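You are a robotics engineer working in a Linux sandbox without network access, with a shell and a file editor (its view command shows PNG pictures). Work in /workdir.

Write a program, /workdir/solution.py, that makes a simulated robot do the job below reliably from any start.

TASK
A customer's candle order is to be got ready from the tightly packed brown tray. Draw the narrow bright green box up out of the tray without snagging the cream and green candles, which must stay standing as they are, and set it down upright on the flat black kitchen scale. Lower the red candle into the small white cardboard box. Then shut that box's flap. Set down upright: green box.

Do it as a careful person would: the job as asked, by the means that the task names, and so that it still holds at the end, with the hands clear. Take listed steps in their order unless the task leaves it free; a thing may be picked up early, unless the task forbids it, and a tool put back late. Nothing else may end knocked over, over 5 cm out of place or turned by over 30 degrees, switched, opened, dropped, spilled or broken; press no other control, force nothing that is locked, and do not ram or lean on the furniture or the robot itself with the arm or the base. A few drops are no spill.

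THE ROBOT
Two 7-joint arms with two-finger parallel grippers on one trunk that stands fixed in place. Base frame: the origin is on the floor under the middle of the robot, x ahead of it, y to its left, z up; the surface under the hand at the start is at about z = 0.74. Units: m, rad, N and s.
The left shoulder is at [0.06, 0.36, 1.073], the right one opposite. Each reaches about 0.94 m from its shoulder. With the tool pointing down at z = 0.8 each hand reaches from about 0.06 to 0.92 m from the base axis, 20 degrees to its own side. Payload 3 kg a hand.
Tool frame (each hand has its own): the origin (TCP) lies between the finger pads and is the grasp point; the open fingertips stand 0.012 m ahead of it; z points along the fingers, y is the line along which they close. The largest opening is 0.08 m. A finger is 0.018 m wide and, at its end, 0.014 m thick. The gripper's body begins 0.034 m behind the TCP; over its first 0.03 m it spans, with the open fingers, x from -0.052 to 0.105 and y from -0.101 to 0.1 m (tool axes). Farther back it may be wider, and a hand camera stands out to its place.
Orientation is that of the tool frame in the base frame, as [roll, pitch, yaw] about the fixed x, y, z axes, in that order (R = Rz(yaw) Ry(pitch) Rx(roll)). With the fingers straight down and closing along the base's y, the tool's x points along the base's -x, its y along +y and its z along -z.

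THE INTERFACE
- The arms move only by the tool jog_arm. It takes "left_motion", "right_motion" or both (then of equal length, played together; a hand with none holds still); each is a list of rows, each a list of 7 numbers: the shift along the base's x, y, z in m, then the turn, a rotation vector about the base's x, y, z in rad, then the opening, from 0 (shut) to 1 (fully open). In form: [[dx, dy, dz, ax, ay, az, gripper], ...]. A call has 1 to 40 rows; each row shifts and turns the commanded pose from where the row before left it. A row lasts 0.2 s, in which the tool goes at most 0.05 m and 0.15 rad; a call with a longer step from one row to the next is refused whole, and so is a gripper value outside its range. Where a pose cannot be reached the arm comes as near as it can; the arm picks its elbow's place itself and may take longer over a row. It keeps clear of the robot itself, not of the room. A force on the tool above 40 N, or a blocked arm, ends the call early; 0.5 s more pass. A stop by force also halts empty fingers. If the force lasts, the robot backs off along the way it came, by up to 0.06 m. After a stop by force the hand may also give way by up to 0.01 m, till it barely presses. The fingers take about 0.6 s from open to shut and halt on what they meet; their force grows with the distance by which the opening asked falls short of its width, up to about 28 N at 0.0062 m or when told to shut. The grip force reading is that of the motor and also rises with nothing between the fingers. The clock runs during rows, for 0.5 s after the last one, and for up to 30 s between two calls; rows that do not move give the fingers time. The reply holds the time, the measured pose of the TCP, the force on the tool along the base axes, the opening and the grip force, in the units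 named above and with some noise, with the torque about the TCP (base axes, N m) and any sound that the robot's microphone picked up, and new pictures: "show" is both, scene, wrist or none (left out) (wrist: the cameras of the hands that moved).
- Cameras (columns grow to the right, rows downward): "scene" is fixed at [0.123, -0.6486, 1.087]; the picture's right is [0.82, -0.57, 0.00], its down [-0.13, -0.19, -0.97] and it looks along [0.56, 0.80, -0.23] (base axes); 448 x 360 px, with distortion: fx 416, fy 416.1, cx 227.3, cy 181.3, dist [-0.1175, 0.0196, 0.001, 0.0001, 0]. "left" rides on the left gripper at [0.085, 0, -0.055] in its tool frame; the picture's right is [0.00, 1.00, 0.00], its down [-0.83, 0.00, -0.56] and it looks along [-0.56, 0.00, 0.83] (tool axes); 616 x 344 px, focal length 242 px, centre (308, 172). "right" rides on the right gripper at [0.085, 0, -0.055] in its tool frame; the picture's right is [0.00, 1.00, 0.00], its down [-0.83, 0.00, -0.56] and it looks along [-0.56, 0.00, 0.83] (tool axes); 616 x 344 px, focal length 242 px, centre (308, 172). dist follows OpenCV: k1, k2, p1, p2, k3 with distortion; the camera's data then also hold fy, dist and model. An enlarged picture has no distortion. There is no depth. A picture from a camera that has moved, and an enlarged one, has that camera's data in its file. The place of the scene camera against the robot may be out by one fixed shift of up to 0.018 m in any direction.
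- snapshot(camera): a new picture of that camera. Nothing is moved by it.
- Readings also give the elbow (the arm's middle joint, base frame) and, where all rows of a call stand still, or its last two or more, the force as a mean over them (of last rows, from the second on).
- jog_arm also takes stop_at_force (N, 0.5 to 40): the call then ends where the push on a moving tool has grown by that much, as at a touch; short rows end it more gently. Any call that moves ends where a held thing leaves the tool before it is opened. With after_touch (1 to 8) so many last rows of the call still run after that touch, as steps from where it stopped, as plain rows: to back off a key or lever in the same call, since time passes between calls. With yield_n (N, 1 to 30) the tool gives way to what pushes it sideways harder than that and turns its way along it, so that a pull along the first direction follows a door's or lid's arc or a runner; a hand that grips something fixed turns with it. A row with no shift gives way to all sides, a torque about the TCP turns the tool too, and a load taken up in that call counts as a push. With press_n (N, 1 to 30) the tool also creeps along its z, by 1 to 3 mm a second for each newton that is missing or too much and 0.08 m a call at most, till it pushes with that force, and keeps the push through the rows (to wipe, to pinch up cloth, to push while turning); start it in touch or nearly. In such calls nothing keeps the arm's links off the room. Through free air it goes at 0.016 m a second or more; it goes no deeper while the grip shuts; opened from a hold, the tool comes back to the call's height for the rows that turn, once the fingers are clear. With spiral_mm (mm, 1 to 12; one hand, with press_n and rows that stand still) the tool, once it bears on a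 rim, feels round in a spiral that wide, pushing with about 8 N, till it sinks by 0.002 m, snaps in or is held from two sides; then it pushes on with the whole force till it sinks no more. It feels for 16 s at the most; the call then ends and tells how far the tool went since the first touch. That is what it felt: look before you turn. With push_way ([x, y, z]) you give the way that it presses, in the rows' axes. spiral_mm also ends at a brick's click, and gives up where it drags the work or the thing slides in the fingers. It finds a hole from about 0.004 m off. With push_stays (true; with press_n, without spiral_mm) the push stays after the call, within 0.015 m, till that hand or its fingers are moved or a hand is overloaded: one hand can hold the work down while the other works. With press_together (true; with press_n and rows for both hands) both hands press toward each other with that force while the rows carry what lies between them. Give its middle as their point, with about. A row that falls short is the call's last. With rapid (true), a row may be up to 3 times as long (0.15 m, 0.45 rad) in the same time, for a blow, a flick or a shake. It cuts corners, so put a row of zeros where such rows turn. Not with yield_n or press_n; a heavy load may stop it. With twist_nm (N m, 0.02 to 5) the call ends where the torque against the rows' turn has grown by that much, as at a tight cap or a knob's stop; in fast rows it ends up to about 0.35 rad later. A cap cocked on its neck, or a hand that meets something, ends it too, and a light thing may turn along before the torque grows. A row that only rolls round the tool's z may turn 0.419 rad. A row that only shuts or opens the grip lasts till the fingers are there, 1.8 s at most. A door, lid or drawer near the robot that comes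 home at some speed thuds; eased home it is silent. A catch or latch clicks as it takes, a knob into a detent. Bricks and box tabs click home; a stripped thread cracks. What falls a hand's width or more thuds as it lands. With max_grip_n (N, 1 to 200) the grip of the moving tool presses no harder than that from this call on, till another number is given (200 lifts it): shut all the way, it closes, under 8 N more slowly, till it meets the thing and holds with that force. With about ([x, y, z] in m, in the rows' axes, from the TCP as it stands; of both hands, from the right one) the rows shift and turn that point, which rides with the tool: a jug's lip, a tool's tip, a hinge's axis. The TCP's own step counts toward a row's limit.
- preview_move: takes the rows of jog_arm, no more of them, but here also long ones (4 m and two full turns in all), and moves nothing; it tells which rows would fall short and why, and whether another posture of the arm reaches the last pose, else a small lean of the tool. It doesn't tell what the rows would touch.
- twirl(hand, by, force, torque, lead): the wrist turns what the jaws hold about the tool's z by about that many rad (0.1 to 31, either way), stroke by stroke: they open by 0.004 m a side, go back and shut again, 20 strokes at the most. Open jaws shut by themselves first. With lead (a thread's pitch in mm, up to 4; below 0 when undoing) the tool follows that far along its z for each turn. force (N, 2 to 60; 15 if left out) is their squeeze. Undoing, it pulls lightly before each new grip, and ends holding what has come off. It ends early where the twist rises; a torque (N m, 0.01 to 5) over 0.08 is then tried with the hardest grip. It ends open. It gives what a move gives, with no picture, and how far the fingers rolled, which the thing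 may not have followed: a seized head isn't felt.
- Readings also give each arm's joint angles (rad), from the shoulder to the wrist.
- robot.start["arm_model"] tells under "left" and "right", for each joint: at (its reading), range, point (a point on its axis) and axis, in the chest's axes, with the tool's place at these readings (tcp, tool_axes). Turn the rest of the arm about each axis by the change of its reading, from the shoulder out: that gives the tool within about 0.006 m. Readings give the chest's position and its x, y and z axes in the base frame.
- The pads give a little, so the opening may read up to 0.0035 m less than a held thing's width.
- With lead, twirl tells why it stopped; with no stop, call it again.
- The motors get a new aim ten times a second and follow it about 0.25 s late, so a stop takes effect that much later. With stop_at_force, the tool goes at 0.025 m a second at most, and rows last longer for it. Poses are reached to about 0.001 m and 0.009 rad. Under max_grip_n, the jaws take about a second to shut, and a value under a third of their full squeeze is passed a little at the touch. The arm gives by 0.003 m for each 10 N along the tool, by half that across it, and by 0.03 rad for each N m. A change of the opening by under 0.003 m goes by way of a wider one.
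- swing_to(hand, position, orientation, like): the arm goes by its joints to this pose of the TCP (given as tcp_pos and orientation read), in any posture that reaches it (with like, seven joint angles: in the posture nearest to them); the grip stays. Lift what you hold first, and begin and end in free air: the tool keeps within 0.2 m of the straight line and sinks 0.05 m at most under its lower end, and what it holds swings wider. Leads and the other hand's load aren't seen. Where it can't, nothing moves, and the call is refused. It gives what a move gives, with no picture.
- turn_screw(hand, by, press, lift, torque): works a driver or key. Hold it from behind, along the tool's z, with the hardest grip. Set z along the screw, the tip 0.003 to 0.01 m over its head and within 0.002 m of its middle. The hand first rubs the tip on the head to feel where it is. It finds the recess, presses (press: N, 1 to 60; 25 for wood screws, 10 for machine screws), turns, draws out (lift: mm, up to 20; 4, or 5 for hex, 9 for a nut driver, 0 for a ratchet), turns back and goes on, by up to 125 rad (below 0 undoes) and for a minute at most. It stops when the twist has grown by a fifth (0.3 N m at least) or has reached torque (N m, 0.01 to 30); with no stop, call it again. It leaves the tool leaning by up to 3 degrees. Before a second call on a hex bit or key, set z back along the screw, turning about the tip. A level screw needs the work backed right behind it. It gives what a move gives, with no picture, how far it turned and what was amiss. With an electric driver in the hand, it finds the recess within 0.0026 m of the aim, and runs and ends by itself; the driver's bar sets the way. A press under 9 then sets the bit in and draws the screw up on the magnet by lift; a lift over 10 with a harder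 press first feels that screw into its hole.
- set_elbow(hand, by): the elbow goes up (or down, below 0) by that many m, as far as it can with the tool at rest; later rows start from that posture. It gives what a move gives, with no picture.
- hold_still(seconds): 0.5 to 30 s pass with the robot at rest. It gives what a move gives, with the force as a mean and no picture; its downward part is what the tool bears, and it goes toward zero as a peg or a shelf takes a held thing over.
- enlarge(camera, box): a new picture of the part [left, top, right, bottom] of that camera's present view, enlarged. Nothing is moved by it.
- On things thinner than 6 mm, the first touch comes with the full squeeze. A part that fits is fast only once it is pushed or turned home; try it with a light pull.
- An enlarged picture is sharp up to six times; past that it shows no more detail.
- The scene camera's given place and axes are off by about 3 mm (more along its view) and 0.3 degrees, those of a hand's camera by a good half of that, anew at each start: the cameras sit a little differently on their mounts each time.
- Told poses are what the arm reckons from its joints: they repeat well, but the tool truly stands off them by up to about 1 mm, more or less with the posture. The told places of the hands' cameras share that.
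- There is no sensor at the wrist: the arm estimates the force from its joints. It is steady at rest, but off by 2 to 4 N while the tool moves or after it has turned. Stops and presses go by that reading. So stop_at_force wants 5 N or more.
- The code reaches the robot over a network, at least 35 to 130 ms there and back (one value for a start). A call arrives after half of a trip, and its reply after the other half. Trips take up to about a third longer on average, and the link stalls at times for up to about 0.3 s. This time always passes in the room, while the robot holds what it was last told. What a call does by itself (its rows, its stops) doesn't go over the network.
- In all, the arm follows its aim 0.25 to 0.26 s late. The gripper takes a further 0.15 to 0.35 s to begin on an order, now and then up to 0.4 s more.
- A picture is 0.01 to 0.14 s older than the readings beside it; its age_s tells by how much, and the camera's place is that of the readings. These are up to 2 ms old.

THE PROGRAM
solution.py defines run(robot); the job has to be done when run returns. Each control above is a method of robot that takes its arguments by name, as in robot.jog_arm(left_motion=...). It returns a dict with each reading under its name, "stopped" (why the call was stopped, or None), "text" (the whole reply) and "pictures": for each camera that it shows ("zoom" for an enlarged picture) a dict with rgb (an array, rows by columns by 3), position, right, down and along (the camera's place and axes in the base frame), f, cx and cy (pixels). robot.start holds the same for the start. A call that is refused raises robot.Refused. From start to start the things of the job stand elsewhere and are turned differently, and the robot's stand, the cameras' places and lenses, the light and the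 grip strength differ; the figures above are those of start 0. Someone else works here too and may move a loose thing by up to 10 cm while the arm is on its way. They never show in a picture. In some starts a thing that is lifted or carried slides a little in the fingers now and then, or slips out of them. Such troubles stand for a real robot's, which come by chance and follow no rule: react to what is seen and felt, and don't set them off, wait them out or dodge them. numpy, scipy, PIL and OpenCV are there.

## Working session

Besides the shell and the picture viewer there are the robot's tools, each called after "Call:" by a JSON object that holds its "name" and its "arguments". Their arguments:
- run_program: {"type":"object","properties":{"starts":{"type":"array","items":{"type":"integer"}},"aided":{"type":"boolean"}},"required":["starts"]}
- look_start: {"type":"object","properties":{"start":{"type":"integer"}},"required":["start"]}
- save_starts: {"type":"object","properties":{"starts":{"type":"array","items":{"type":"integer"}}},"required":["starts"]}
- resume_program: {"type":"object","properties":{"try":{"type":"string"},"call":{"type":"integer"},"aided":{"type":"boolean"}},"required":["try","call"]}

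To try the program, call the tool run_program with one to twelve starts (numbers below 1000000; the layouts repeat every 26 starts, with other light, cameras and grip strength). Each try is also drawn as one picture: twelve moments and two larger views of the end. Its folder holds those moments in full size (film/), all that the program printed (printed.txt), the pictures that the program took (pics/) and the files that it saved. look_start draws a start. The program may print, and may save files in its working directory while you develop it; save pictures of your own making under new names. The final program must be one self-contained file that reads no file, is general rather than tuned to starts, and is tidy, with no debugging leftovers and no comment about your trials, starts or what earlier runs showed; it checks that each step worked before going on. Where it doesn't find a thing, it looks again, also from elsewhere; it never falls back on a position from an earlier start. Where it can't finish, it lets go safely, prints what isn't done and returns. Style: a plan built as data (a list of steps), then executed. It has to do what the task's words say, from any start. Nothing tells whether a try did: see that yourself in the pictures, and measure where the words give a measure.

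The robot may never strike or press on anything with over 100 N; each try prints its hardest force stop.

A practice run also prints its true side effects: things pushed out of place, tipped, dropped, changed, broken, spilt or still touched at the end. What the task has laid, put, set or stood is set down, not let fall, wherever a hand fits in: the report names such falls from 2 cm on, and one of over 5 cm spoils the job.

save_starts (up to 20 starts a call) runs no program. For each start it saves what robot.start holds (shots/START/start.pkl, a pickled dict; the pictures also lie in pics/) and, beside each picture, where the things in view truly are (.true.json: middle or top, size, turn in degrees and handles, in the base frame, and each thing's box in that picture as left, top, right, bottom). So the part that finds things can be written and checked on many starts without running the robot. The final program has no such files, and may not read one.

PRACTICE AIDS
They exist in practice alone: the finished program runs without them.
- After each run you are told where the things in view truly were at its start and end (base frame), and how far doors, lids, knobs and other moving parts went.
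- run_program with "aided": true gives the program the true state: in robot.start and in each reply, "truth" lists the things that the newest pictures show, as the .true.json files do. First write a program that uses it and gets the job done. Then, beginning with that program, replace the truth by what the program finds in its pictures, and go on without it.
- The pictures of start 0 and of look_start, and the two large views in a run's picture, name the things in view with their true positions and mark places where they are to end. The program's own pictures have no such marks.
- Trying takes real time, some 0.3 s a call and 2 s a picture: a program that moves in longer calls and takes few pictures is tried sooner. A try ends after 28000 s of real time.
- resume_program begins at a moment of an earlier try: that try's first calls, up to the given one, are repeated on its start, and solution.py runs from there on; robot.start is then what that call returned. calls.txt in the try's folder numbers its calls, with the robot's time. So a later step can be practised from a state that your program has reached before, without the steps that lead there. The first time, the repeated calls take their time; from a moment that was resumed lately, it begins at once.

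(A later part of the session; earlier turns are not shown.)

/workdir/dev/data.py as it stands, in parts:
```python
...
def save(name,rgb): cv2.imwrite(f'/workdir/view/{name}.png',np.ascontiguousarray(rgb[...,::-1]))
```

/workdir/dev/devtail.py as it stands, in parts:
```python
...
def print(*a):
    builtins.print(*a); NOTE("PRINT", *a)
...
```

Call:
{"name": "run_program", "arguments": {"starts": [52,53,54,55,56,57,58,59,60,61]}}

```text
start 52: the program ran to its end; ended at 125 s after 76 calls; force stops 0; side effects: none; picture: runs/017_start52/film.png
truly, at the start (base frame, m): box of tea lights middle [0.76, -0.04, 0.826], turned -90.0 degrees; kitchen scale middle [0.53, -0.15, 0.749], turned 0.0 degrees; red pillar candle middle [0.76, 0.085, 0.779], turned -90.0 degrees; small white box inside top [0.495, 0.165, 0.743], turned -82.0 degrees; small white box front flap middle [0.45, 0.159, 0.864], turned to 92.0 degrees (shut 0.0, open 150.0); cream pillar candle middle [0.676, 0.036, 0.789], turned 117.0 degrees; cream pillar candle middle [0.846, 0.057, 0.789], turned 40.0 degrees; sewing machine stitch dial middle [0.637, 0.423, 0.98], turned to 0.0 degrees (shut 0.0, open 144.0); sewing machine winder spindle middle [0.69, 0.404, 1.046], turned to -0.0 degrees (shut 0.0, open 360.0); sewing machine bobbin winder middle [0.69, 0.412, 1.043], slid to 0.0 (shut 0.0, open 0.012); sewing machine hand wheel middle [0.715, 0.341, 0.98], turned to -0.0 degrees (shut 0.0, open 360.0); sewing machine reverse button middle [0.647, 0.381, 0.875], slid to -0.0 (shut 0.0, open 0.003); green pillar candle middle [0.692, -0.124, 0.799], turned -90.0 degrees; kitchen scale tare button middle [0.585, -0.236, 0.759], slid to -0.0 (shut 0.0, open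 0.002); sewing machine start and stop button middle [0.644, 0.426, 0.875], slid to -0.0 (shut 0.0, open 0.003); cream pillar candle middle [0.692, -0.057, 0.789], turned -90.0 degrees
truly, at the end (base frame, m): box of tea lights middle [0.53, -0.152, 0.84], turned -92.0 degrees; kitchen scale middle [0.53, -0.15, 0.749], turned 0.0 degrees; red pillar candle middle [0.497, 0.166, 0.778], turned 107.0 degrees; small white box front flap middle [0.487, 0.164, 0.832], turned to -0.0 degrees (shut 0.0, open 150.0); cream pillar candle middle [0.676, 0.036, 0.789], turned 117.0 degrees; cream pillar candle middle [0.846, 0.057, 0.789], turned 40.0 degrees; sewing machine winder spindle middle [0.69, 0.404, 1.046], turned to -0.0 degrees (shut 0.0, open 360.0); sewing machine bobbin winder middle [0.69, 0.412, 1.043], slid to 0.0 (shut 0.0, open 0.012); sewing machine hand wheel middle [0.715, 0.341, 0.98], turned to -0.0 degrees (shut 0.0, open 360.0); small brown carton left flap middle [0.727, 0.325, 0.885], turned to 100.1 degrees (shut 0.0, open 150.0); small white box middle [0.495, 0.165, 0.782], turned -82.0 degrees; keyboard space bar middle [0.603, -0.373, 0.759], slid to -0.0 (shut 0.0, open 0.003); kitchen scale tare button middle [0.585, -0.236, 0.759], slid to -0.0 (shut 0.0, open 0.002); sewing machine plug middle [0.533, 0.453, 0.761], turned 20.0 degrees; computer tower power button middle [0.517, -0.666, 0.92], slid to -0.0 (shut 0.0, open 0.003); keyboard C key middle [0.624, -0.33, 0.759], slid to -0.0 (shut 0.0, open 0.003)
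truly, parts that move: small white box front flap turns from 0 (shut) to 150 (open) degrees: 92 at the start, -0 to 92 on the way, -0 at the end; sewing machine stitch dial turns from 0 (shut) to 144 (open) degrees: 0 at the start, 0 to 0 on the way, 0 at the end; sewing machine winder spindle turns from 0 (shut) to 360 (open) degrees: -0 at the start, -0 to -0 on the way, -0 at the end; sewing machine bobbin winder slides from 0 (shut) to 12 (open) mm: 0 at the start, 0 to 0 on the way, 0 at the end; sewing machine hand wheel turns from 0 (shut) to 360 (open) degrees: -0 at the start, -0 to -0 on the way, -0 at the end; sewing machine reverse button slides from 0 (shut) to 3 (open) mm: -0 at the start, -0 to -0 on the way, -0 at the end; kitchen scale tare button slides from 0 (shut) to 2 (open) mm: -0 at the start, -0 to -0 on the way, -0 at the end; sewing machine start and stop button slides from 0 (shut) to 3 (open) mm: -0 at the start, -0 to -0 on the way, -0 at the end
done: the green box stands on the scale, the red candle is in the white box, its flap is shut

start 53: the program ran to its end; ended at 131 s after 76 calls; force stops 0; side effects: none; picture: runs/017_start53/film.png
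truly, at the start (base frame, m): box of tea lights middle [0.71, -0.14, 0.826], turned -90.0 degrees; kitchen scale middle [0.48, -0.25, 0.749], turned 0.0 degrees; red pillar candle middle [0.71, -0.015, 0.779], turned -90.0 degrees; small white box front flap middle [0.4, 0.059, 0.864], turned to 92.0 degrees (shut 0.0, open 150.0); cream pillar candle middle [0.642, -0.09, 0.789], turned -90.0 degrees; cream pillar candle middle [0.799, -0.076, 0.789], turned 164.0 degrees; sewing machine winder spindle middle [0.64, 0.304, 1.046], turned to -0.0 degrees (shut 0.0, open 360.0); sewing machine hand wheel middle [0.665, 0.241, 0.98], turned to -0.0 degrees (shut 0.0, open 360.0); sewing machine bobbin winder middle [0.64, 0.312, 1.043], slid to 0.0 (shut 0.0, open 0.012); sewing machine stitch dial middle [0.587, 0.323, 0.98], turned to 0.0 degrees (shut 0.0, open 144.0); sewing machine reverse button middle [0.597, 0.281, 0.875], slid to -0.0 (shut 0.0, open 0.003); small brown carton left flap middle [0.677, 0.225, 0.885], turned to 100.1 degrees (shut 0.0, open 150.0); sewing machine start and stop button middle [0.594, 0.326, 0.875], slid to -0.0 (shut 0.0, open 0.003); sewing machine power switch middle [0.622, 0.245, 0.825], slid to 0.0 (shut 0.0, open 0.014); green pillar candle middle [0.642, -0.224, 0.799], turned -90.0 degrees; kitchen scale tare button middle [0.535, -0.336, 0.759], slid to -0.0 (shut 0.0, open 0.002)
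truly, at the end (base frame, m): box of tea lights middle [0.485, -0.253, 0.84], turned -95.0 degrees; kitchen scale middle [0.48, -0.25, 0.749], turned 0.0 degrees; red pillar candle middle [0.447, 0.065, 0.778], turned 90.0 degrees; small white box front flap middle [0.437, 0.064, 0.832], turned to -0.0 degrees (shut 0.0, open 150.0); cream pillar candle middle [0.642, -0.09, 0.789], turned -90.0 degrees; cream pillar candle middle [0.799, -0.076, 0.789], turned 164.0 degrees; sewing machine hand wheel middle [0.665, 0.241, 0.98], turned to -0.0 degrees (shut 0.0, open 360.0); sewing machine start and stop button middle [0.594, 0.326, 0.875], slid to -0.0 (shut 0.0, open 0.003); sewing machine reverse button middle [0.597, 0.281, 0.875], slid to -0.0 (shut 0.0, open 0.003); small brown carton left flap middle [0.677, 0.225, 0.885], turned to 100.1 degrees (shut 0.0, open 150.0); sewing machine middle [0.644, 0.446, 0.908], turned -86.0 degrees; sewing machine power switch middle [0.622, 0.245, 0.825], slid to 0.0 (shut 0.0, open 0.014); sewing machine plug middle [0.483, 0.353, 0.761], turned 20.0 degrees; keyboard Z key middle [0.573, -0.392, 0.759], slid to -0.0 (shut 0.0, open 0.003); green pillar candle middle [0.642, -0.224, 0.799], turned -90.0 degrees; keyboard X key middle [0.573, -0.411, 0.759], slid to -0.0 (shut 0.0, open 0.003)
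truly, parts that move: small white box front flap turns from 0 (shut) to 150 (open) degrees: 92 at the start, -0 to 92 on the way, -0 at the end; sewing machine winder spindle turns from 0 (shut) to 360 (open) degrees: -0 at the start, -0 to -0 on the way, -0 at the end; sewing machine hand wheel turns from 0 (shut) to 360 (open) degrees: -0 at the start, -0 to -0 on the way, -0 at the end; sewing machine bobbin winder slides from 0 (shut) to 12 (open) mm: 0 at the start, 0 to 0 on the way, 0 at the end; sewing machine stitch dial turns from 0 (shut) to 144 (open) degrees: 0 at the start, 0 to 0 on the way, 0 at the end; sewing machine reverse button slides from 0 (shut) to 3 (open) mm: -0 at the start, -0 to -0 on the way, -0 at the end; small brown carton left flap turns from 0 (shut) to 150 (open) degrees: 100.1 at the start, 100.1 to 100.1 on the way, 100.1 at the end; sewing machine start and stop button slides from 0 (shut) to 3 (open) mm: -0 at the start, -0 to -0 on the way, -0 at the end
done: the green box stands on the scale, the red candle is in the white box, its flap is shut

start 54: the program ran to its end; ended at 131 s after 76 calls; force stops 0; side effects: none; picture: runs/017_start54/film.png
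truly, at the start (base frame, m): box of tea lights middle [0.71, -0.09, 0.826], turned -90.0 degrees; kitchen scale middle [0.48, -0.2, 0.749], turned 0.0 degrees; red pillar candle middle [0.71, 0.035, 0.779], turned -90.0 degrees; small white box inside top [0.445, 0.115, 0.743], turned -82.0 degrees; small white box front flap middle [0.4, 0.109, 0.864], turned to 92.0 degrees (shut 0.0, open 150.0); cream pillar candle middle [0.613, 0.025, 0.789], turned -166.0 degrees; cream pillar candle middle [0.806, 0.04, 0.789], turned -55.0 degrees; sewing machine winder spindle middle [0.64, 0.354, 1.046], turned to -0.0 degrees (shut 0.0, open 360.0); sewing machine bobbin winder middle [0.64, 0.362, 1.043], slid to 0.0 (shut 0.0, open 0.012); sewing machine stitch dial middle [0.587, 0.373, 0.98], turned to 0.0 degrees (shut 0.0, open 144.0); sewing machine hand wheel middle [0.665, 0.291, 0.98], turned to -0.0 degrees (shut 0.0, open 360.0); sewing machine reverse button middle [0.597, 0.331, 0.875], slid to -0.0 (shut 0.0, open 0.003); sewing machine start and stop button middle [0.594, 0.376, 0.875], slid to -0.0 (shut 0.0, open 0.003); small brown carton left flap middle [0.677, 0.275, 0.885], turned to 100.1 degrees (shut 0.0, open 150.0); sewing machine power switch middle [0.622, 0.295, 0.825], slid to 0.0 (shut 0.0, open 0.014); sewing machine middle [0.644, 0.496, 0.908], turned -86.0 degrees
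truly, at the end (base frame, m): box of tea lights middle [0.483, -0.201, 0.84], turned -94.0 degrees; kitchen scale middle [0.48, -0.2, 0.749], turned 0.0 degrees; red pillar candle middle [0.446, 0.116, 0.778], turned 130.0 degrees; small white box front flap middle [0.437, 0.114, 0.832], turned to -0.0 degrees (shut 0.0, open 150.0); cream pillar candle middle [0.613, 0.025, 0.789], turned -166.0 degrees; cream pillar candle middle [0.806, 0.04, 0.789], turned -55.0 degrees; sewing machine winder spindle middle [0.64, 0.354, 1.046], turned to -0.0 degrees (shut 0.0, open 360.0); sewing machine bobbin winder middle [0.64, 0.362, 1.043], slid to 0.0 (shut 0.0, open 0.012); sewing machine hand wheel middle [0.665, 0.291, 0.98], turned to -0.0 degrees (shut 0.0, open 360.0); small brown carton left flap middle [0.677, 0.275, 0.885], turned to 100.1 degrees (shut 0.0, open 150.0); sewing machine power switch middle [0.622, 0.295, 0.825], slid to 0.0 (shut 0.0, open 0.014); sewing machine middle [0.644, 0.496, 0.908], turned -86.0 degrees; sewing machine plug middle [0.483, 0.403, 0.761], turned 20.0 degrees; kitchen scale tare button middle [0.535, -0.286, 0.759], slid to -0.0 (shut 0.0, open 0.002); keyboard Z key middle [0.573, -0.342, 0.759], slid to -0.0 (shut 0.0, open 0.003); keyboard X key middle [0.573, -0.361, 0.759], slid to -0.0 (shut 0.0, open 0.003)
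truly, parts that move: small white box front flap turns from 0 (shut) to 150 (open) degrees: 92 at the start, -0 to 92 on the way, -0 at the end; sewing machine winder spindle turns from 0 (shut) to 360 (open) degrees: -0 at the start, -0 to -0 on the way, -0 at the end; sewing machine bobbin winder slides from 0 (shut) to 12 (open) mm: 0 at the start, 0 to 0 on the way, 0 at the end; sewing machine stitch dial turns from 0 (shut) to 144 (open) degrees: 0 at the start, 0 to 0 on the way, 0 at the end; sewing machine hand wheel turns from 0 (shut) to 360 (open) degrees: -0 at the start, -0 to -0 on the way, -0 at the end; sewing machine reverse button slides from 0 (shut) to 3 (open) mm: -0 at the start, -0 to -0 on the way, -0 at the end; sewing machine start and stop button slides from 0 (shut) to 3 (open) mm: -0 at the start, -0 to -0 on the way, -0 at the end; small brown carton left flap turns from 0 (shut) to 150 (open) degrees: 100.1 at the start, 100.1 to 100.1 on the way, 100.1 at the end
done: the green box stands on the scale, the red candle is in the white box, its flap is shut

start 55: the program ran to its end; ended at 162 s after 95 calls; force stops 0; side effects: none; picture: runs/017_start55/film.png
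truly, at the start (base frame, m): box of tea lights middle [0.76, -0.09, 0.826], turned -90.0 degrees; kitchen scale middle [0.53, -0.2, 0.749], turned 0.0 degrees; red pillar candle middle [0.76, 0.035, 0.779], turned -90.0 degrees; small white box inside top [0.495, 0.115, 0.743], turned -82.0 degrees; small white box front flap middle [0.45, 0.109, 0.864], turned to 92.0 degrees (shut 0.0, open 150.0); cream pillar candle middle [0.663, 0.018, 0.789], turned 118.0 degrees; cream pillar candle middle [0.844, 0.022, 0.789], turned -36.0 degrees; sewing machine stitch dial middle [0.637, 0.373, 0.98], turned to 0.0 degrees (shut 0.0, open 144.0); sewing machine winder spindle middle [0.69, 0.354, 1.046], turned to -0.0 degrees (shut 0.0, open 360.0); sewing machine bobbin winder middle [0.69, 0.362, 1.043], slid to 0.0 (shut 0.0, open 0.012); sewing machine hand wheel middle [0.715, 0.291, 0.98], turned to -0.0 degrees (shut 0.0, open 360.0); sewing machine reverse button middle [0.647, 0.331, 0.875], slid to -0.0 (shut 0.0, open 0.003); sewing machine start and stop button middle [0.644, 0.376, 0.875], slid to -0.0 (shut 0.0, open 0.003); small brown carton left flap middle [0.727, 0.275, 0.885], turned to 100.1 degrees (shut 0.0, open 150.0); sewing machine power switch middle [0.672, 0.295, 0.825], slid to 0.0 (shut 0.0, open 0.014); green pillar candle middle [0.692, -0.174, 0.799], turned -90.0 degrees
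truly, at the end (base frame, m): box of tea lights middle [0.53, -0.198, 0.84], turned -92.0 degrees; kitchen scale middle [0.53, -0.2, 0.749], turned 0.0 degrees; red pillar candle middle [0.499, 0.114, 0.778], turned 125.0 degrees; small white box front flap middle [0.487, 0.114, 0.832], turned to -0.0 degrees (shut 0.0, open 150.0); cream pillar candle middle [0.663, 0.018, 0.789], turned 118.0 degrees; cream pillar candle middle [0.844, 0.022, 0.789], turned -36.0 degrees; sewing machine stitch dial middle [0.637, 0.373, 0.98], turned to 0.0 degrees (shut 0.0, open 144.0); sewing machine winder spindle middle [0.69, 0.354, 1.046], turned to -0.0 degrees (shut 0.0, open 360.0); sewing machine bobbin winder middle [0.69, 0.362, 1.043], slid to 0.0 (shut 0.0, open 0.012); sewing machine reverse button middle [0.647, 0.331, 0.875], slid to -0.0 (shut 0.0, open 0.003); sewing machine start and stop button middle [0.644, 0.376, 0.875], slid to -0.0 (shut 0.0, open 0.003); small brown carton left flap middle [0.727, 0.275, 0.885], turned to 100.1 degrees (shut 0.0, open 150.0); sewing machine plug middle [0.533, 0.403, 0.761], turned 20.0 degrees; kitchen scale tare button middle [0.585, -0.286, 0.759], slid to -0.0 (shut 0.0, open 0.002); sewing machine middle [0.694, 0.496, 0.908], turned -86.0 degrees; keyboard Z key middle [0.623, -0.342, 0.759], slid to -0.0 (shut 0.0, open 0.003)
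truly, parts that move: small white box front flap turns from 0 (shut) to 150 (open) degrees: 92 at the start, -0 to 92 on the way, -0 at the end; sewing machine stitch dial turns from 0 (shut) to 144 (open) degrees: 0 at the start, 0 to 0 on the way, 0 at the end; sewing machine winder spindle turns from 0 (shut) to 360 (open) degrees: -0 at the start, -0 to -0 on the way, -0 at the end; sewing machine bobbin winder slides from 0 (shut) to 12 (open) mm: 0 at the start, 0 to 0 on the way, 0 at the end; sewing machine hand wheel turns from 0 (shut) to 360 (open) degrees: -0 at the start, -0 to -0 on the way, -0 at the end; sewing machine reverse button slides from 0 (shut) to 3 (open) mm: -0 at the start, -0 to -0 on the way, -0 at the end; sewing machine start and stop button slides from 0 (shut) to 3 (open) mm: -0 at the start, -0 to -0 on the way, -0 at the end; small brown carton left flap turns from 0 (shut) to 150 (open) degrees: 100.1 at the start, 100.1 to 100.1 on the way, 100.1 at the end
draw the green box up out of the tray: the green box has slid in the fingers
done: the green box stands on the scale, the red candle is in the white box, its flap is shut

start 56: the program ran to its end; ended at 193 s after 114 calls; force stops 0; side effects: none; picture: runs/017_start56/film.png
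truly, at the start (base frame, m): box of tea lights middle [0.76, -0.04, 0.826], turned -90.0 degrees; kitchen scale middle [0.53, -0.15, 0.749], turned 0.0 degrees; red pillar candle middle [0.76, 0.085, 0.779], turned -90.0 degrees; small white box front flap middle [0.45, 0.159, 0.864], turned to 92.0 degrees (shut 0.0, open 150.0); cream pillar candle middle [0.692, 0.01, 0.789], turned -90.0 degrees; cream pillar candle middle [0.849, 0.106, 0.789], turned -12.0 degrees; sewing machine winder spindle middle [0.69, 0.404, 1.046], turned to -0.0 degrees (shut 0.0, open 360.0); sewing machine bobbin winder middle [0.69, 0.412, 1.043], slid to 0.0 (shut 0.0, open 0.012); sewing machine hand wheel middle [0.715, 0.341, 0.98], turned to -0.0 degrees (shut 0.0, open 360.0); sewing machine stitch dial middle [0.637, 0.423, 0.98], turned to 0.0 degrees (shut 0.0, open 144.0); computer tower disc tray middle [0.576, -0.665, 1.064], slid to 0.0 (shut 0.0, open 0.14); computer tower power button middle [0.517, -0.666, 0.92], slid to -0.0 (shut 0.0, open 0.003); sewing machine reverse button middle [0.647, 0.381, 0.875], slid to -0.0 (shut 0.0, open 0.003); small brown carton left flap middle [0.727, 0.325, 0.885], turned to 100.1 degrees (shut 0.0, open 150.0); sewing machine start and stop button middle [0.644, 0.426, 0.875], slid to -0.0 (shut 0.0, open 0.003); sewing machine power switch middle [0.672, 0.345, 0.825], slid to 0.0 (shut 0.0, open 0.014)
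truly, at the end (base frame, m): box of tea lights middle [0.53, -0.15, 0.84], turned -92.0 degrees; kitchen scale middle [0.53, -0.15, 0.749], turned 0.0 degrees; red pillar candle middle [0.494, 0.165, 0.778], turned 90.0 degrees; small white box front flap middle [0.487, 0.164, 0.832], turned to -0.0 degrees (shut 0.0, open 150.0); cream pillar candle middle [0.692, 0.01, 0.789], turned -90.0 degrees; cream pillar candle middle [0.849, 0.106, 0.789], turned -12.0 degrees; sewing machine stitch dial middle [0.637, 0.423, 0.98], turned to 0.0 degrees (shut 0.0, open 144.0); sewing machine winder spindle middle [0.69, 0.404, 1.046], turned to -0.0 degrees (shut 0.0, open 360.0); sewing machine bobbin winder middle [0.69, 0.412, 1.043], slid to 0.0 (shut 0.0, open 0.012); sewing machine hand wheel middle [0.715, 0.341, 0.98], turned to -0.0 degrees (shut 0.0, open 360.0); sewing machine reverse button middle [0.647, 0.381, 0.875], slid to -0.0 (shut 0.0, open 0.003); sewing machine start and stop button middle [0.644, 0.426, 0.875], slid to -0.0 (shut 0.0, open 0.003); small brown carton left flap middle [0.727, 0.325, 0.885], turned to 100.1 degrees (shut 0.0, open 150.0); small white box middle [0.495, 0.165, 0.782], turned -82.0 degrees; keyboard space bar middle [0.603, -0.373, 0.759], slid to -0.0 (shut 0.0, open 0.003); kitchen scale tare button middle [0.585, -0.236, 0.759], slid to -0.0 (shut 0.0, open 0.002)
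truly, parts that move: small white box front flap turns from 0 (shut) to 150 (open) degrees: 92 at the start, -0 to 92 on the way, -0 at the end; sewing machine winder spindle turns from 0 (shut) to 360 (open) degrees: -0 at the start, -0 to -0 on the way, -0 at the end; sewing machine bobbin winder slides from 0 (shut) to 12 (open) mm: 0 at the start, 0 to 0 on the way, 0 at the end; sewing machine hand wheel turns from 0 (shut) to 360 (open) degrees: -0 at the start, -0 to -0 on the way, -0 at the end; sewing machine stitch dial turns from 0 (shut) to 144 (open) degrees: 0 at the start, 0 to 0 on the way, 0 at the end; computer tower disc tray slides from 0 (shut) to 140 (open) mm: 0 at the start, 0 to 0 on the way, 0 at the end; computer tower power button slides from 0 (shut) to 3 (open) mm: -0 at the start, -0 to -0 on the way, -0 at the end; sewing machine reverse button slides from 0 (shut) to 3 (open) mm: -0 at the start, -0 to -0 on the way, -0 at the end
draw the green box up out of the tray: the green box has slid in the fingers
draw the green box up out of the tray: the green box has slid in the fingers
done: the green box stands on the scale, the red candle is in the white box, its flap is shut

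start 57: the program ran to its end; ended at 125 s after 76 calls; force stops 0; side effects: none; picture: runs/017_start57/film.png
truly, at the start (base frame, m): box of tea lights middle [0.71, -0.04, 0.826], turned -90.0 degrees; kitchen scale middle [0.48, -0.15, 0.749], turned 0.0 degrees; red pillar candle middle [0.71, 0.085, 0.779], turned -90.0 degrees; small white box inside top [0.445, 0.165, 0.743], turned -82.0 degrees; small white box front flap middle [0.4, 0.159, 0.864], turned to 92.0 degrees (shut 0.0, open 150.0); cream pillar candle middle [0.632, 0.058, 0.789], turned -77.0 degrees; cream pillar candle middle [0.798, 0.05, 0.789], turned 130.0 degrees; sewing machine stitch dial middle [0.587, 0.423, 0.98], turned to 0.0 degrees (shut 0.0, open 144.0); sewing machine winder spindle middle [0.64, 0.404, 1.046], turned to -0.0 degrees (shut 0.0, open 360.0); sewing machine bobbin winder middle [0.64, 0.412, 1.043], slid to 0.0 (shut 0.0, open 0.012); sewing machine hand wheel middle [0.665, 0.341, 0.98], turned to -0.0 degrees (shut 0.0, open 360.0); sewing machine reverse button middle [0.597, 0.381, 0.875], slid to -0.0 (shut 0.0, open 0.003); sewing machine start and stop button middle [0.594, 0.426, 0.875], slid to -0.0 (shut 0.0, open 0.003); small brown carton left flap middle [0.677, 0.325, 0.885], turned to 100.1 degrees (shut 0.0, open 150.0); sewing machine power switch middle [0.622, 0.345, 0.825], slid to 0.0 (shut 0.0, open 0.014); sewing machine middle [0.644, 0.546, 0.908], turned -86.0 degrees
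truly, at the end (base frame, m): box of tea lights middle [0.483, -0.149, 0.84], turned -92.0 degrees; kitchen scale middle [0.48, -0.15, 0.749], turned 0.0 degrees; red pillar candle middle [0.445, 0.165, 0.778], turned 114.0 degrees; small white box front flap middle [0.437, 0.164, 0.832], turned to -0.0 degrees (shut 0.0, open 150.0); cream pillar candle middle [0.632, 0.058, 0.789], turned -77.0 degrees; cream pillar candle middle [0.798, 0.05, 0.789], turned 130.0 degrees; sewing machine winder spindle middle [0.64, 0.404, 1.046], turned to -0.0 degrees (shut 0.0, open 360.0); sewing machine bobbin winder middle [0.64, 0.412, 1.043], slid to 0.0 (shut 0.0, open 0.012); sewing machine hand wheel middle [0.665, 0.341, 0.98], turned to -0.0 degrees (shut 0.0, open 360.0); small brown carton left flap middle [0.677, 0.325, 0.885], turned to 100.1 degrees (shut 0.0, open 150.0); sewing machine power switch middle [0.622, 0.345, 0.825], slid to 0.0 (shut 0.0, open 0.014); small white box middle [0.445, 0.165, 0.782], turned -82.0 degrees; keyboard space bar middle [0.553, -0.373, 0.759], slid to -0.0 (shut 0.0, open 0.003); keyboard C key middle [0.574, -0.33, 0.759], slid to -0.0 (shut 0.0, open 0.003); keyboard X key middle [0.573, -0.311, 0.759], slid to -0.0 (shut 0.0, open 0.003); keyboard V key middle [0.574, -0.349, 0.759], slid to -0.0 (shut 0.0, open 0.003)
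truly, parts that move: small white box front flap turns from 0 (shut) to 150 (open) degrees: 92 at the start, -0 to 92 on the way, -0 at the end; sewing machine stitch dial turns from 0 (shut) to 144 (open) degrees: 0 at the start, 0 to 0 on the way, 0 at the end; sewing machine winder spindle turns from 0 (shut) to 360 (open) degrees: -0 at the start, -0 to -0 on the way, -0 at the end; sewing machine bobbin winder slides from 0 (shut) to 12 (open) mm: 0 at the start, 0 to 0 on the way, 0 at the end; sewing machine hand wheel turns from 0 (shut) to 360 (open) degrees: -0 at the start, -0 to -0 on the way, -0 at the end; sewing machine reverse button slides from 0 (shut) to 3 (open) mm: -0 at the start, -0 to -0 on the way, -0 at the end; sewing machine start and stop button slides from 0 (shut) to 3 (open) mm: -0 at the start, -0 to -0 on the way, -0 at the end; small brown carton left flap turns from 0 (shut) to 150 (open) degrees: 100.1 at the start, 100.1 to 100.1 on the way, 100.1 at the end
done: the green box stands on the scale, the red candle is in the white box, its flap is shut

start 58: the program ran to its end; ended at 129 s after 76 calls; force stops 0; side effects: none; picture: runs/017_start58/film.png
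truly, at the start (base frame, m): box of tea lights middle [0.71, -0.09, 0.826], turned -90.0 degrees; kitchen scale middle [0.48, -0.2, 0.749], turned 0.0 degrees; red pillar candle middle [0.71, 0.035, 0.779], turned -90.0 degrees; small white box inside top [0.445, 0.115, 0.743], turned -82.0 degrees; small white box front flap middle [0.4, 0.109, 0.864], turned to 92.0 degrees (shut 0.0, open 150.0); cream pillar candle middle [0.642, -0.04, 0.789], turned -90.0 degrees; cream pillar candle middle [0.801, 0.008, 0.789], turned -23.0 degrees; sewing machine winder spindle middle [0.64, 0.354, 1.046], turned to -0.0 degrees (shut 0.0, open 360.0); sewing machine bobbin winder middle [0.64, 0.362, 1.043], slid to 0.0 (shut 0.0, open 0.012); sewing machine hand wheel middle [0.665, 0.291, 0.98], turned to -0.0 degrees (shut 0.0, open 360.0); sewing machine stitch dial middle [0.587, 0.373, 0.98], turned to 0.0 degrees (shut 0.0, open 144.0); small brown carton left flap middle [0.677, 0.275, 0.885], turned to 100.1 degrees (shut 0.0, open 150.0); sewing machine reverse button middle [0.597, 0.331, 0.875], slid to -0.0 (shut 0.0, open 0.003); sewing machine start and stop button middle [0.594, 0.376, 0.875], slid to -0.0 (shut 0.0, open 0.003); sewing machine power switch middle [0.622, 0.295, 0.825], slid to 0.0 (shut 0.0, open 0.014); green pillar candle middle [0.642, -0.174, 0.799], turned -90.0 degrees
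truly, at the end (base frame, m): box of tea lights middle [0.482, -0.207, 0.84], turned -94.0 degrees; kitchen scale middle [0.48, -0.2, 0.749], turned 0.0 degrees; red pillar candle middle [0.447, 0.117, 0.778], turned 90.0 degrees; small white box front flap middle [0.437, 0.114, 0.832], turned to -0.0 degrees (shut 0.0, open 150.0); cream pillar candle middle [0.642, -0.04, 0.789], turned -90.0 degrees; cream pillar candle middle [0.801, 0.008, 0.789], turned -23.0 degrees; sewing machine winder spindle middle [0.64, 0.354, 1.046], turned to -0.0 degrees (shut 0.0, open 360.0); sewing machine bobbin winder middle [0.64, 0.362, 1.043], slid to 0.0 (shut 0.0, open 0.012); sewing machine hand wheel middle [0.665, 0.291, 0.98], turned to -0.0 degrees (shut 0.0, open 360.0); small brown carton left flap middle [0.677, 0.275, 0.885], turned to 100.1 degrees (shut 0.0, open 150.0); sewing machine power switch middle [0.622, 0.295, 0.825], slid to 0.0 (shut 0.0, open 0.014); sewing machine middle [0.644, 0.496, 0.908], turned -86.0 degrees; sewing machine plug middle [0.483, 0.403, 0.761], turned 20.0 degrees; kitchen scale tare button middle [0.535, -0.286, 0.759], slid to -0.0 (shut 0.0, open 0.002); keyboard Z key middle [0.573, -0.342, 0.759], slid to -0.0 (shut 0.0, open 0.003); keyboard X key middle [0.573, -0.361, 0.759], slid to -0.0 (shut 0.0, open 0.003)
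truly, parts that move: small white box front flap turns from 0 (shut) to 150 (open) degrees: 92 at the start, -0 to 92 on the way, -0 at the end; sewing machine winder spindle turns from 0 (shut) to 360 (open) degrees: -0 at the start, -0 to -0 on the way, -0 at the end; sewing machine bobbin winder slides from 0 (shut) to 12 (open) mm: 0 at the start, 0 to 0 on the way, 0 at the end; sewing machine hand wheel turns from 0 (shut) to 360 (open) degrees: -0 at the start, -0 to -0 on the way, -0 at the end; sewing machine stitch dial turns from 0 (shut) to 144 (open) degrees: 0 at the start, 0 to 0 on the way, 0 at the end; small brown carton left flap turns from 0 (shut) to 150 (open) degrees: 100.1 at the start, 100.1 to 100.1 on the way, 100.1 at the end; sewing machine reverse button slides from 0 (shut) to 3 (open) mm: -0 at the start, -0 to -0 on the way, -0 at the end; sewing machine start and stop button slides from 0 (shut) to 3 (open) mm: -0 at the start, -0 to -0 on the way, -0 at the end
done: the green box stands on the scale, the red candle is in the white box, its flap is shut

start 59: the program ran to its end; ended at 126 s after 76 calls; force stops 0; side effects: none; picture: runs/017_start59/film.png
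truly, at the start (base frame, m): box of tea lights middle [0.76, -0.04, 0.826], turned -90.0 degrees; kitchen scale middle [0.53, -0.15, 0.749], turned 0.0 degrees; red pillar candle middle [0.76, 0.085, 0.779], turned -90.0 degrees; small white box inside top [0.495, 0.165, 0.743], turned -82.0 degrees; small white box front flap middle [0.45, 0.159, 0.864], turned to 92.0 degrees (shut 0.0, open 150.0); cream pillar candle middle [0.846, 0.104, 0.789], turned 33.0 degrees; cream pillar candle middle [0.828, 0.01, 0.789], turned -90.0 degrees; sewing machine stitch dial middle [0.637, 0.423, 0.98], turned to 0.0 degrees (shut 0.0, open 144.0); sewing machine winder spindle middle [0.69, 0.404, 1.046], turned to -0.0 degrees (shut 0.0, open 360.0); sewing machine bobbin winder middle [0.69, 0.412, 1.043], slid to 0.0 (shut 0.0, open 0.012); sewing machine hand wheel middle [0.715, 0.341, 0.98], turned to -0.0 degrees (shut 0.0, open 360.0); green pillar candle middle [0.692, -0.124, 0.799], turned -90.0 degrees; sewing machine reverse button middle [0.647, 0.381, 0.875], slid to -0.0 (shut 0.0, open 0.003); sewing machine start and stop button middle [0.644, 0.426, 0.875], slid to -0.0 (shut 0.0, open 0.003); cream pillar candle middle [0.692, -0.057, 0.789], turned -90.0 degrees; cream pillar candle middle [0.76, -0.157, 0.789], turned -90.0 degrees
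truly, at the end (base frame, m): box of tea lights middle [0.531, -0.151, 0.84], turned -92.0 degrees; kitchen scale middle [0.53, -0.15, 0.749], turned 0.0 degrees; red pillar candle middle [0.496, 0.165, 0.778], turned 93.0 degrees; small white box front flap middle [0.487, 0.164, 0.832], turned to -0.0 degrees (shut 0.0, open 150.0); cream pillar candle middle [0.846, 0.104, 0.789], turned 33.0 degrees; cream pillar candle middle [0.828, 0.01, 0.789], turned -90.0 degrees; sewing machine stitch dial middle [0.637, 0.423, 0.98], turned to 0.0 degrees (shut 0.0, open 144.0); sewing machine winder spindle middle [0.69, 0.404, 1.046], turned to -0.0 degrees (shut 0.0, open 360.0); sewing machine bobbin winder middle [0.69, 0.412, 1.043], slid to 0.0 (shut 0.0, open 0.012); sewing machine reverse button middle [0.647, 0.381, 0.875], slid to -0.0 (shut 0.0, open 0.003); sewing machine start and stop button middle [0.644, 0.426, 0.875], slid to -0.0 (shut 0.0, open 0.003); computer tower disc tray middle [0.576, -0.665, 1.064], slid to 0.0 (shut 0.0, open 0.14); small brown carton left flap middle [0.727, 0.325, 0.885], turned to 100.1 degrees (shut 0.0, open 150.0); small white box middle [0.495, 0.165, 0.782], turned -82.0 degrees; keyboard space bar middle [0.603, -0.373, 0.759], slid to -0.0 (shut 0.0, open 0.003); kitchen scale tare button middle [0.585, -0.236, 0.759], slid to -0.0 (shut 0.0, open 0.002)
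truly, parts that move: small white box front flap turns from 0 (shut) to 150 (open) degrees: 92 at the start, -0 to 92 on the way, -0 at the end; sewing machine stitch dial turns from 0 (shut) to 144 (open) degrees: 0 at the start, 0 to 0 on the way, 0 at the end; sewing machine winder spindle turns from 0 (shut) to 360 (open) degrees: -0 at the start, -0 to -0 on the way, -0 at the end; sewing machine bobbin winder slides from 0 (shut) to 12 (open) mm: 0 at the start, 0 to 0 on the way, 0 at the end; sewing machine hand wheel turns from 0 (shut) to 360 (open) degrees: -0 at the start, -0 to -0 on the way, -0 at the end; sewing machine reverse button slides from 0 (shut) to 3 (open) mm: -0 at the start, -0 to -0 on the way, -0 at the end; sewing machine start and stop button slides from 0 (shut) to 3 (open) mm: -0 at the start, -0 to -0 on the way, -0 at the end; kitchen scale tare button slides from 0 (shut) to 2 (open) mm: -0 at the start, -0 to -0 on the way, -0 at the end
done: the green box stands on the scale, the red candle is in the white box, its flap is shut

start 60: the program ran to its end; ended at 123 s after 76 calls; force stops 0; side effects: none; picture: runs/017_start60/film.png
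truly, at the start (base frame, m): box of tea lights middle [0.71, -0.04, 0.826], turned -90.0 degrees; kitchen scale middle [0.48, -0.15, 0.749], turned 0.0 degrees; red pillar candle middle [0.71, 0.085, 0.779], turned -90.0 degrees; small white box front flap middle [0.4, 0.159, 0.864], turned to 92.0 degrees (shut 0.0, open 150.0); cream pillar candle middle [0.625, 0.056, 0.789], turned 51.0 degrees; cream pillar candle middle [0.778, 0.01, 0.789], turned -90.0 degrees; sewing machine winder spindle middle [0.64, 0.404, 1.046], turned to -0.0 degrees (shut 0.0, open 360.0); sewing machine bobbin winder middle [0.64, 0.412, 1.043], slid to 0.0 (shut 0.0, open 0.012); sewing machine stitch dial middle [0.587, 0.423, 0.98], turned to 0.0 degrees (shut 0.0, open 144.0); sewing machine hand wheel middle [0.665, 0.341, 0.98], turned to -0.0 degrees (shut 0.0, open 360.0); sewing machine reverse button middle [0.597, 0.381, 0.875], slid to -0.0 (shut 0.0, open 0.003); sewing machine start and stop button middle [0.594, 0.426, 0.875], slid to -0.0 (shut 0.0, open 0.003); small brown carton left flap middle [0.677, 0.325, 0.885], turned to 100.1 degrees (shut 0.0, open 150.0); sewing machine middle [0.644, 0.546, 0.908], turned -86.0 degrees; sewing machine power switch middle [0.622, 0.345, 0.825], slid to 0.0 (shut 0.0, open 0.014); sewing machine plug middle [0.483, 0.453, 0.761], turned 20.0 degrees
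truly, at the end (base frame, m): box of tea lights middle [0.48, -0.153, 0.84], turned -92.0 degrees; kitchen scale middle [0.48, -0.15, 0.749], turned 0.0 degrees; red pillar candle middle [0.447, 0.166, 0.778], turned 117.0 degrees; small white box front flap middle [0.437, 0.164, 0.832], turned to -0.0 degrees (shut 0.0, open 150.0); cream pillar candle middle [0.625, 0.056, 0.789], turned 52.0 degrees; cream pillar candle middle [0.778, 0.01, 0.789], turned -90.0 degrees; sewing machine stitch dial middle [0.587, 0.423, 0.98], turned to 0.0 degrees (shut 0.0, open 144.0); sewing machine bobbin winder middle [0.64, 0.412, 1.043], slid to 0.0 (shut 0.0, open 0.012); sewing machine hand wheel middle [0.665, 0.341, 0.98], turned to -0.0 degrees (shut 0.0, open 360.0); sewing machine start and stop button middle [0.594, 0.426, 0.875], slid to -0.0 (shut 0.0, open 0.003); small brown carton left flap middle [0.677, 0.325, 0.885], turned to 100.1 degrees (shut 0.0, open 150.0); small white box middle [0.445, 0.165, 0.782], turned -82.0 degrees; keyboard space bar middle [0.553, -0.373, 0.759], slid to -0.0 (shut 0.0, open 0.003); keyboard C key middle [0.574, -0.33, 0.759], slid to -0.0 (shut 0.0, open 0.003); keyboard X key middle [0.573, -0.311, 0.759], slid to -0.0 (shut 0.0, open 0.003); keyboard V key middle [0.574, -0.349, 0.759], slid to -0.0 (shut 0.0, open 0.003)
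truly, parts that move: small white box front flap turns from 0 (shut) to 150 (open) degrees: 92 at the start, -0 to 92 on the way, -0 at the end; sewing machine winder spindle turns from 0 (shut) to 360 (open) degrees: -0 at the start, -0 to -0 on the way, -0 at the end; sewing machine bobbin winder slides from 0 (shut) to 12 (open) mm: 0 at the start, 0 to 0 on the way, 0 at the end; sewing machine stitch dial turns from 0 (shut) to 144 (open) degrees: 0 at the start, 0 to 0 on the way, 0 at the end; sewing machine hand wheel turns from 0 (shut) to 360 (open) degrees: -0 at the start, -0 to -0 on the way, -0 at the end; sewing machine reverse button slides from 0 (shut) to 3 (open) mm: -0 at the start, -0 to -0 on the way, -0 at the end; sewing machine start and stop button slides from 0 (shut) to 3 (open) mm: -0 at the start, -0 to -0 on the way, -0 at the end; small brown carton left flap turns from 0 (shut) to 150 (open) degrees: 100.1 at the start, 100.1 to 100.1 on the way, 100.1 at the end
done: the green box stands on the scale, the red candle is in the white box, its flap is shut

start 61: the program ran to its end; ended at 132 s after 78 calls; force stops 0; side effects: none; picture: runs/017_start61/film.png
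truly, at the start (base frame, m): box of tea lights middle [0.76, -0.14, 0.826], turned -90.0 degrees; kitchen scale middle [0.53, -0.25, 0.749], turned 0.0 degrees; red pillar candle middle [0.76, -0.015, 0.779], turned -90.0 degrees; small white box front flap middle [0.45, 0.059, 0.864], turned to 92.0 degrees (shut 0.0, open 150.0); cream pillar candle middle [0.692, -0.09, 0.789], turned -90.0 degrees; cream pillar candle middle [0.852, -0.061, 0.789], turned -107.0 degrees; sewing machine winder spindle middle [0.69, 0.304, 1.046], turned to -0.0 degrees (shut 0.0, open 360.0); sewing machine bobbin winder middle [0.69, 0.312, 1.043], slid to 0.0 (shut 0.0, open 0.012); sewing machine hand wheel middle [0.715, 0.241, 0.98], turned to -0.0 degrees (shut 0.0, open 360.0); sewing machine stitch dial middle [0.637, 0.323, 0.98], turned to 0.0 degrees (shut 0.0, open 144.0); sewing machine reverse button middle [0.647, 0.281, 0.875], slid to -0.0 (shut 0.0, open 0.003); small brown carton left flap middle [0.727, 0.225, 0.885], turned to 100.1 degrees (shut 0.0, open 150.0); sewing machine start and stop button middle [0.644, 0.326, 0.875], slid to -0.0 (shut 0.0, open 0.003); sewing machine power switch middle [0.672, 0.245, 0.825], slid to 0.0 (shut 0.0, open 0.014); green pillar candle middle [0.692, -0.224, 0.799], turned -90.0 degrees; sewing machine middle [0.694, 0.446, 0.908], turned -86.0 degrees
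truly, at the end (base frame, m): box of tea lights middle [0.531, -0.249, 0.84], turned -94.0 degrees; kitchen scale middle [0.53, -0.25, 0.749], turned 0.0 degrees; red pillar candle middle [0.493, 0.065, 0.778], turned 92.0 degrees; small white box front flap middle [0.487, 0.064, 0.832], turned to -0.0 degrees (shut 0.0, open 150.0); cream pillar candle middle [0.692, -0.09, 0.789], turned -90.0 degrees; cream pillar candle middle [0.852, -0.061, 0.789], turned -107.0 degrees; sewing machine stitch dial middle [0.637, 0.323, 0.98], turned to 0.0 degrees (shut 0.0, open 144.0); sewing machine winder spindle middle [0.69, 0.304, 1.046], turned to -0.0 degrees (shut 0.0, open 360.0); sewing machine bobbin winder middle [0.69, 0.312, 1.043], slid to 0.0 (shut 0.0, open 0.012); sewing machine hand wheel middle [0.715, 0.241, 0.98], turned to -0.0 degrees (shut 0.0, open 360.0); sewing machine start and stop button middle [0.644, 0.326, 0.875], slid to -0.0 (shut 0.0, open 0.003); sewing machine reverse button middle [0.647, 0.281, 0.875], slid to -0.0 (shut 0.0, open 0.003); sewing machine plug middle [0.533, 0.353, 0.761], turned 20.0 degrees; sewing machine middle [0.694, 0.446, 0.908], turned -86.0 degrees; small brown carton left flap middle [0.727, 0.225, 0.885], turned to 100.1 degrees (shut 0.0, open 150.0); sewing machine power switch middle [0.672, 0.245, 0.825], slid to 0.0 (shut 0.0, open 0.014)
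truly, parts that move: small white box front flap turns from 0 (shut) to 150 (open) degrees: 92 at the start, -0 to 92 on the way, -0 at the end; sewing machine winder spindle turns from 0 (shut) to 360 (open) degrees: -0 at the start, -0 to -0 on the way, -0 at the end; sewing machine bobbin winder slides from 0 (shut) to 12 (open) mm: 0 at the start, 0 to 0 on the way, 0 at the end; sewing machine hand wheel turns from 0 (shut) to 360 (open) degrees: -0 at the start, -0 to -0 on the way, -0 at the end; sewing machine stitch dial turns from 0 (shut) to 144 (open) degrees: 0 at the start, 0 to 0 on the way, 0 at the end; sewing machine reverse button slides from 0 (shut) to 3 (open) mm: -0 at the start, -0 to -0 on the way, -0 at the end; small brown carton left flap turns from 0 (shut) to 150 (open) degrees: 100.1 at the start, 100.1 to 100.1 on the way, 100.1 at the end; sewing machine start and stop button slides from 0 (shut) to 3 (open) mm: -0 at the start, -0 to -0 on the way, -0 at the end
done: the green box stands on the scale, the red candle is in the white box, its flap is shut
```

```bash
cd /workdir && cp solution.py dev/solution_10of10.py && cmp solution.py runs/017_start61/solution.py && echo same && ls runs/017_start56 runs/017_start56/film && python3 - <<'EOF'
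from PIL import Image
import glob
im=Image.open('/workdir/runs/017_start56/film.png'); print(im.size)
EOF
grep -c . runs/017_start*/calls.txt; head -5 runs/017_start61/calls.txt
```

```text
same
runs/017_start56:
calls.txt
film
film.png
pics
printed.txt
solution.py

runs/017_start56/film:
00_0s.png
01_14s.png
02_31s.png
03_43s.png
04_63s.png
05_78s.png
06_96s.png
07_109s.png
08_131s.png
09_148s.png
10_179s.png
11_193s.png
(1280, 1000)
runs/017_start52/calls.txt:76
runs/017_start53/calls.txt:76
runs/017_start54/calls.txt:76
runs/017_start55/calls.txt:95
runs/017_start56/calls.txt:114
runs/017_start57/calls.txt:76
runs/017_start58/calls.txt:76
runs/017_start59/calls.txt:76
runs/017_start60/calls.txt:76
runs/017_start61/calls.txt:78
1 2.0 s jog_arm
2 4.0 s jog_arm
3 5.4 s jog_arm
4 7.2 s jog_arm
5 7.2 s snapshot
```

View /workdir/runs/017_start56/film.png

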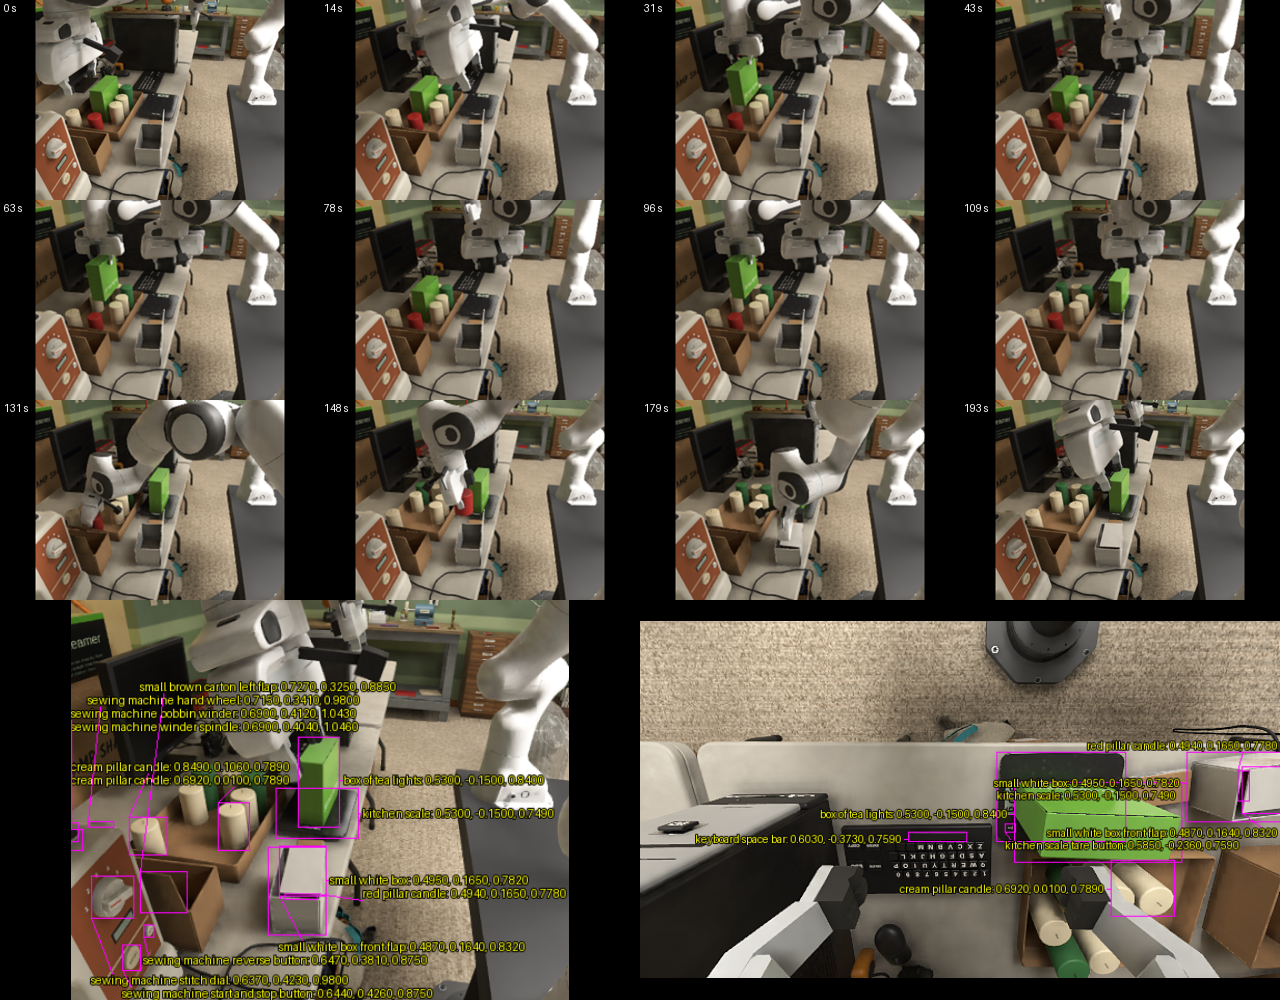

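```bash
cd /workdir && cat > dev/ends.py <<'EOF'
import sys,glob
from PIL import Image, ImageDraw
ds=[d for p in sys.argv[1:] for d in sorted(glob.glob(f'/workdir/runs/{p}_*'))]
W,H=380,340
sheet=Image.new('RGB',(W*5,H*((len(ds)+4)//5)))
for i,d in enumerate(ds):
    im=Image.open(sorted(glob.glob(d+'/film/*.png'))[-1]).convert('RGB'); w,h=im.size
    im=im.crop((0,int(h*0.15),int(w*0.8),h)).resize((W,H),Image.LANCZOS)
    ImageDraw.Draw(im).text((4,4),d.split('_')[-1],fill=(255,255,0))
    sheet.paste(im,(W*(i%5),H*(i//5)))
sheet.save('/workdir/view/ends.png')
EOF
python3 dev/ends.py 017; diff <(cut -d' ' -f4 runs/017_start60/calls.txt) <(cut -d' ' -f4 runs/017_start61/calls.txt)
```

```text
54a55,56
> jog_arm
> snapshot
```

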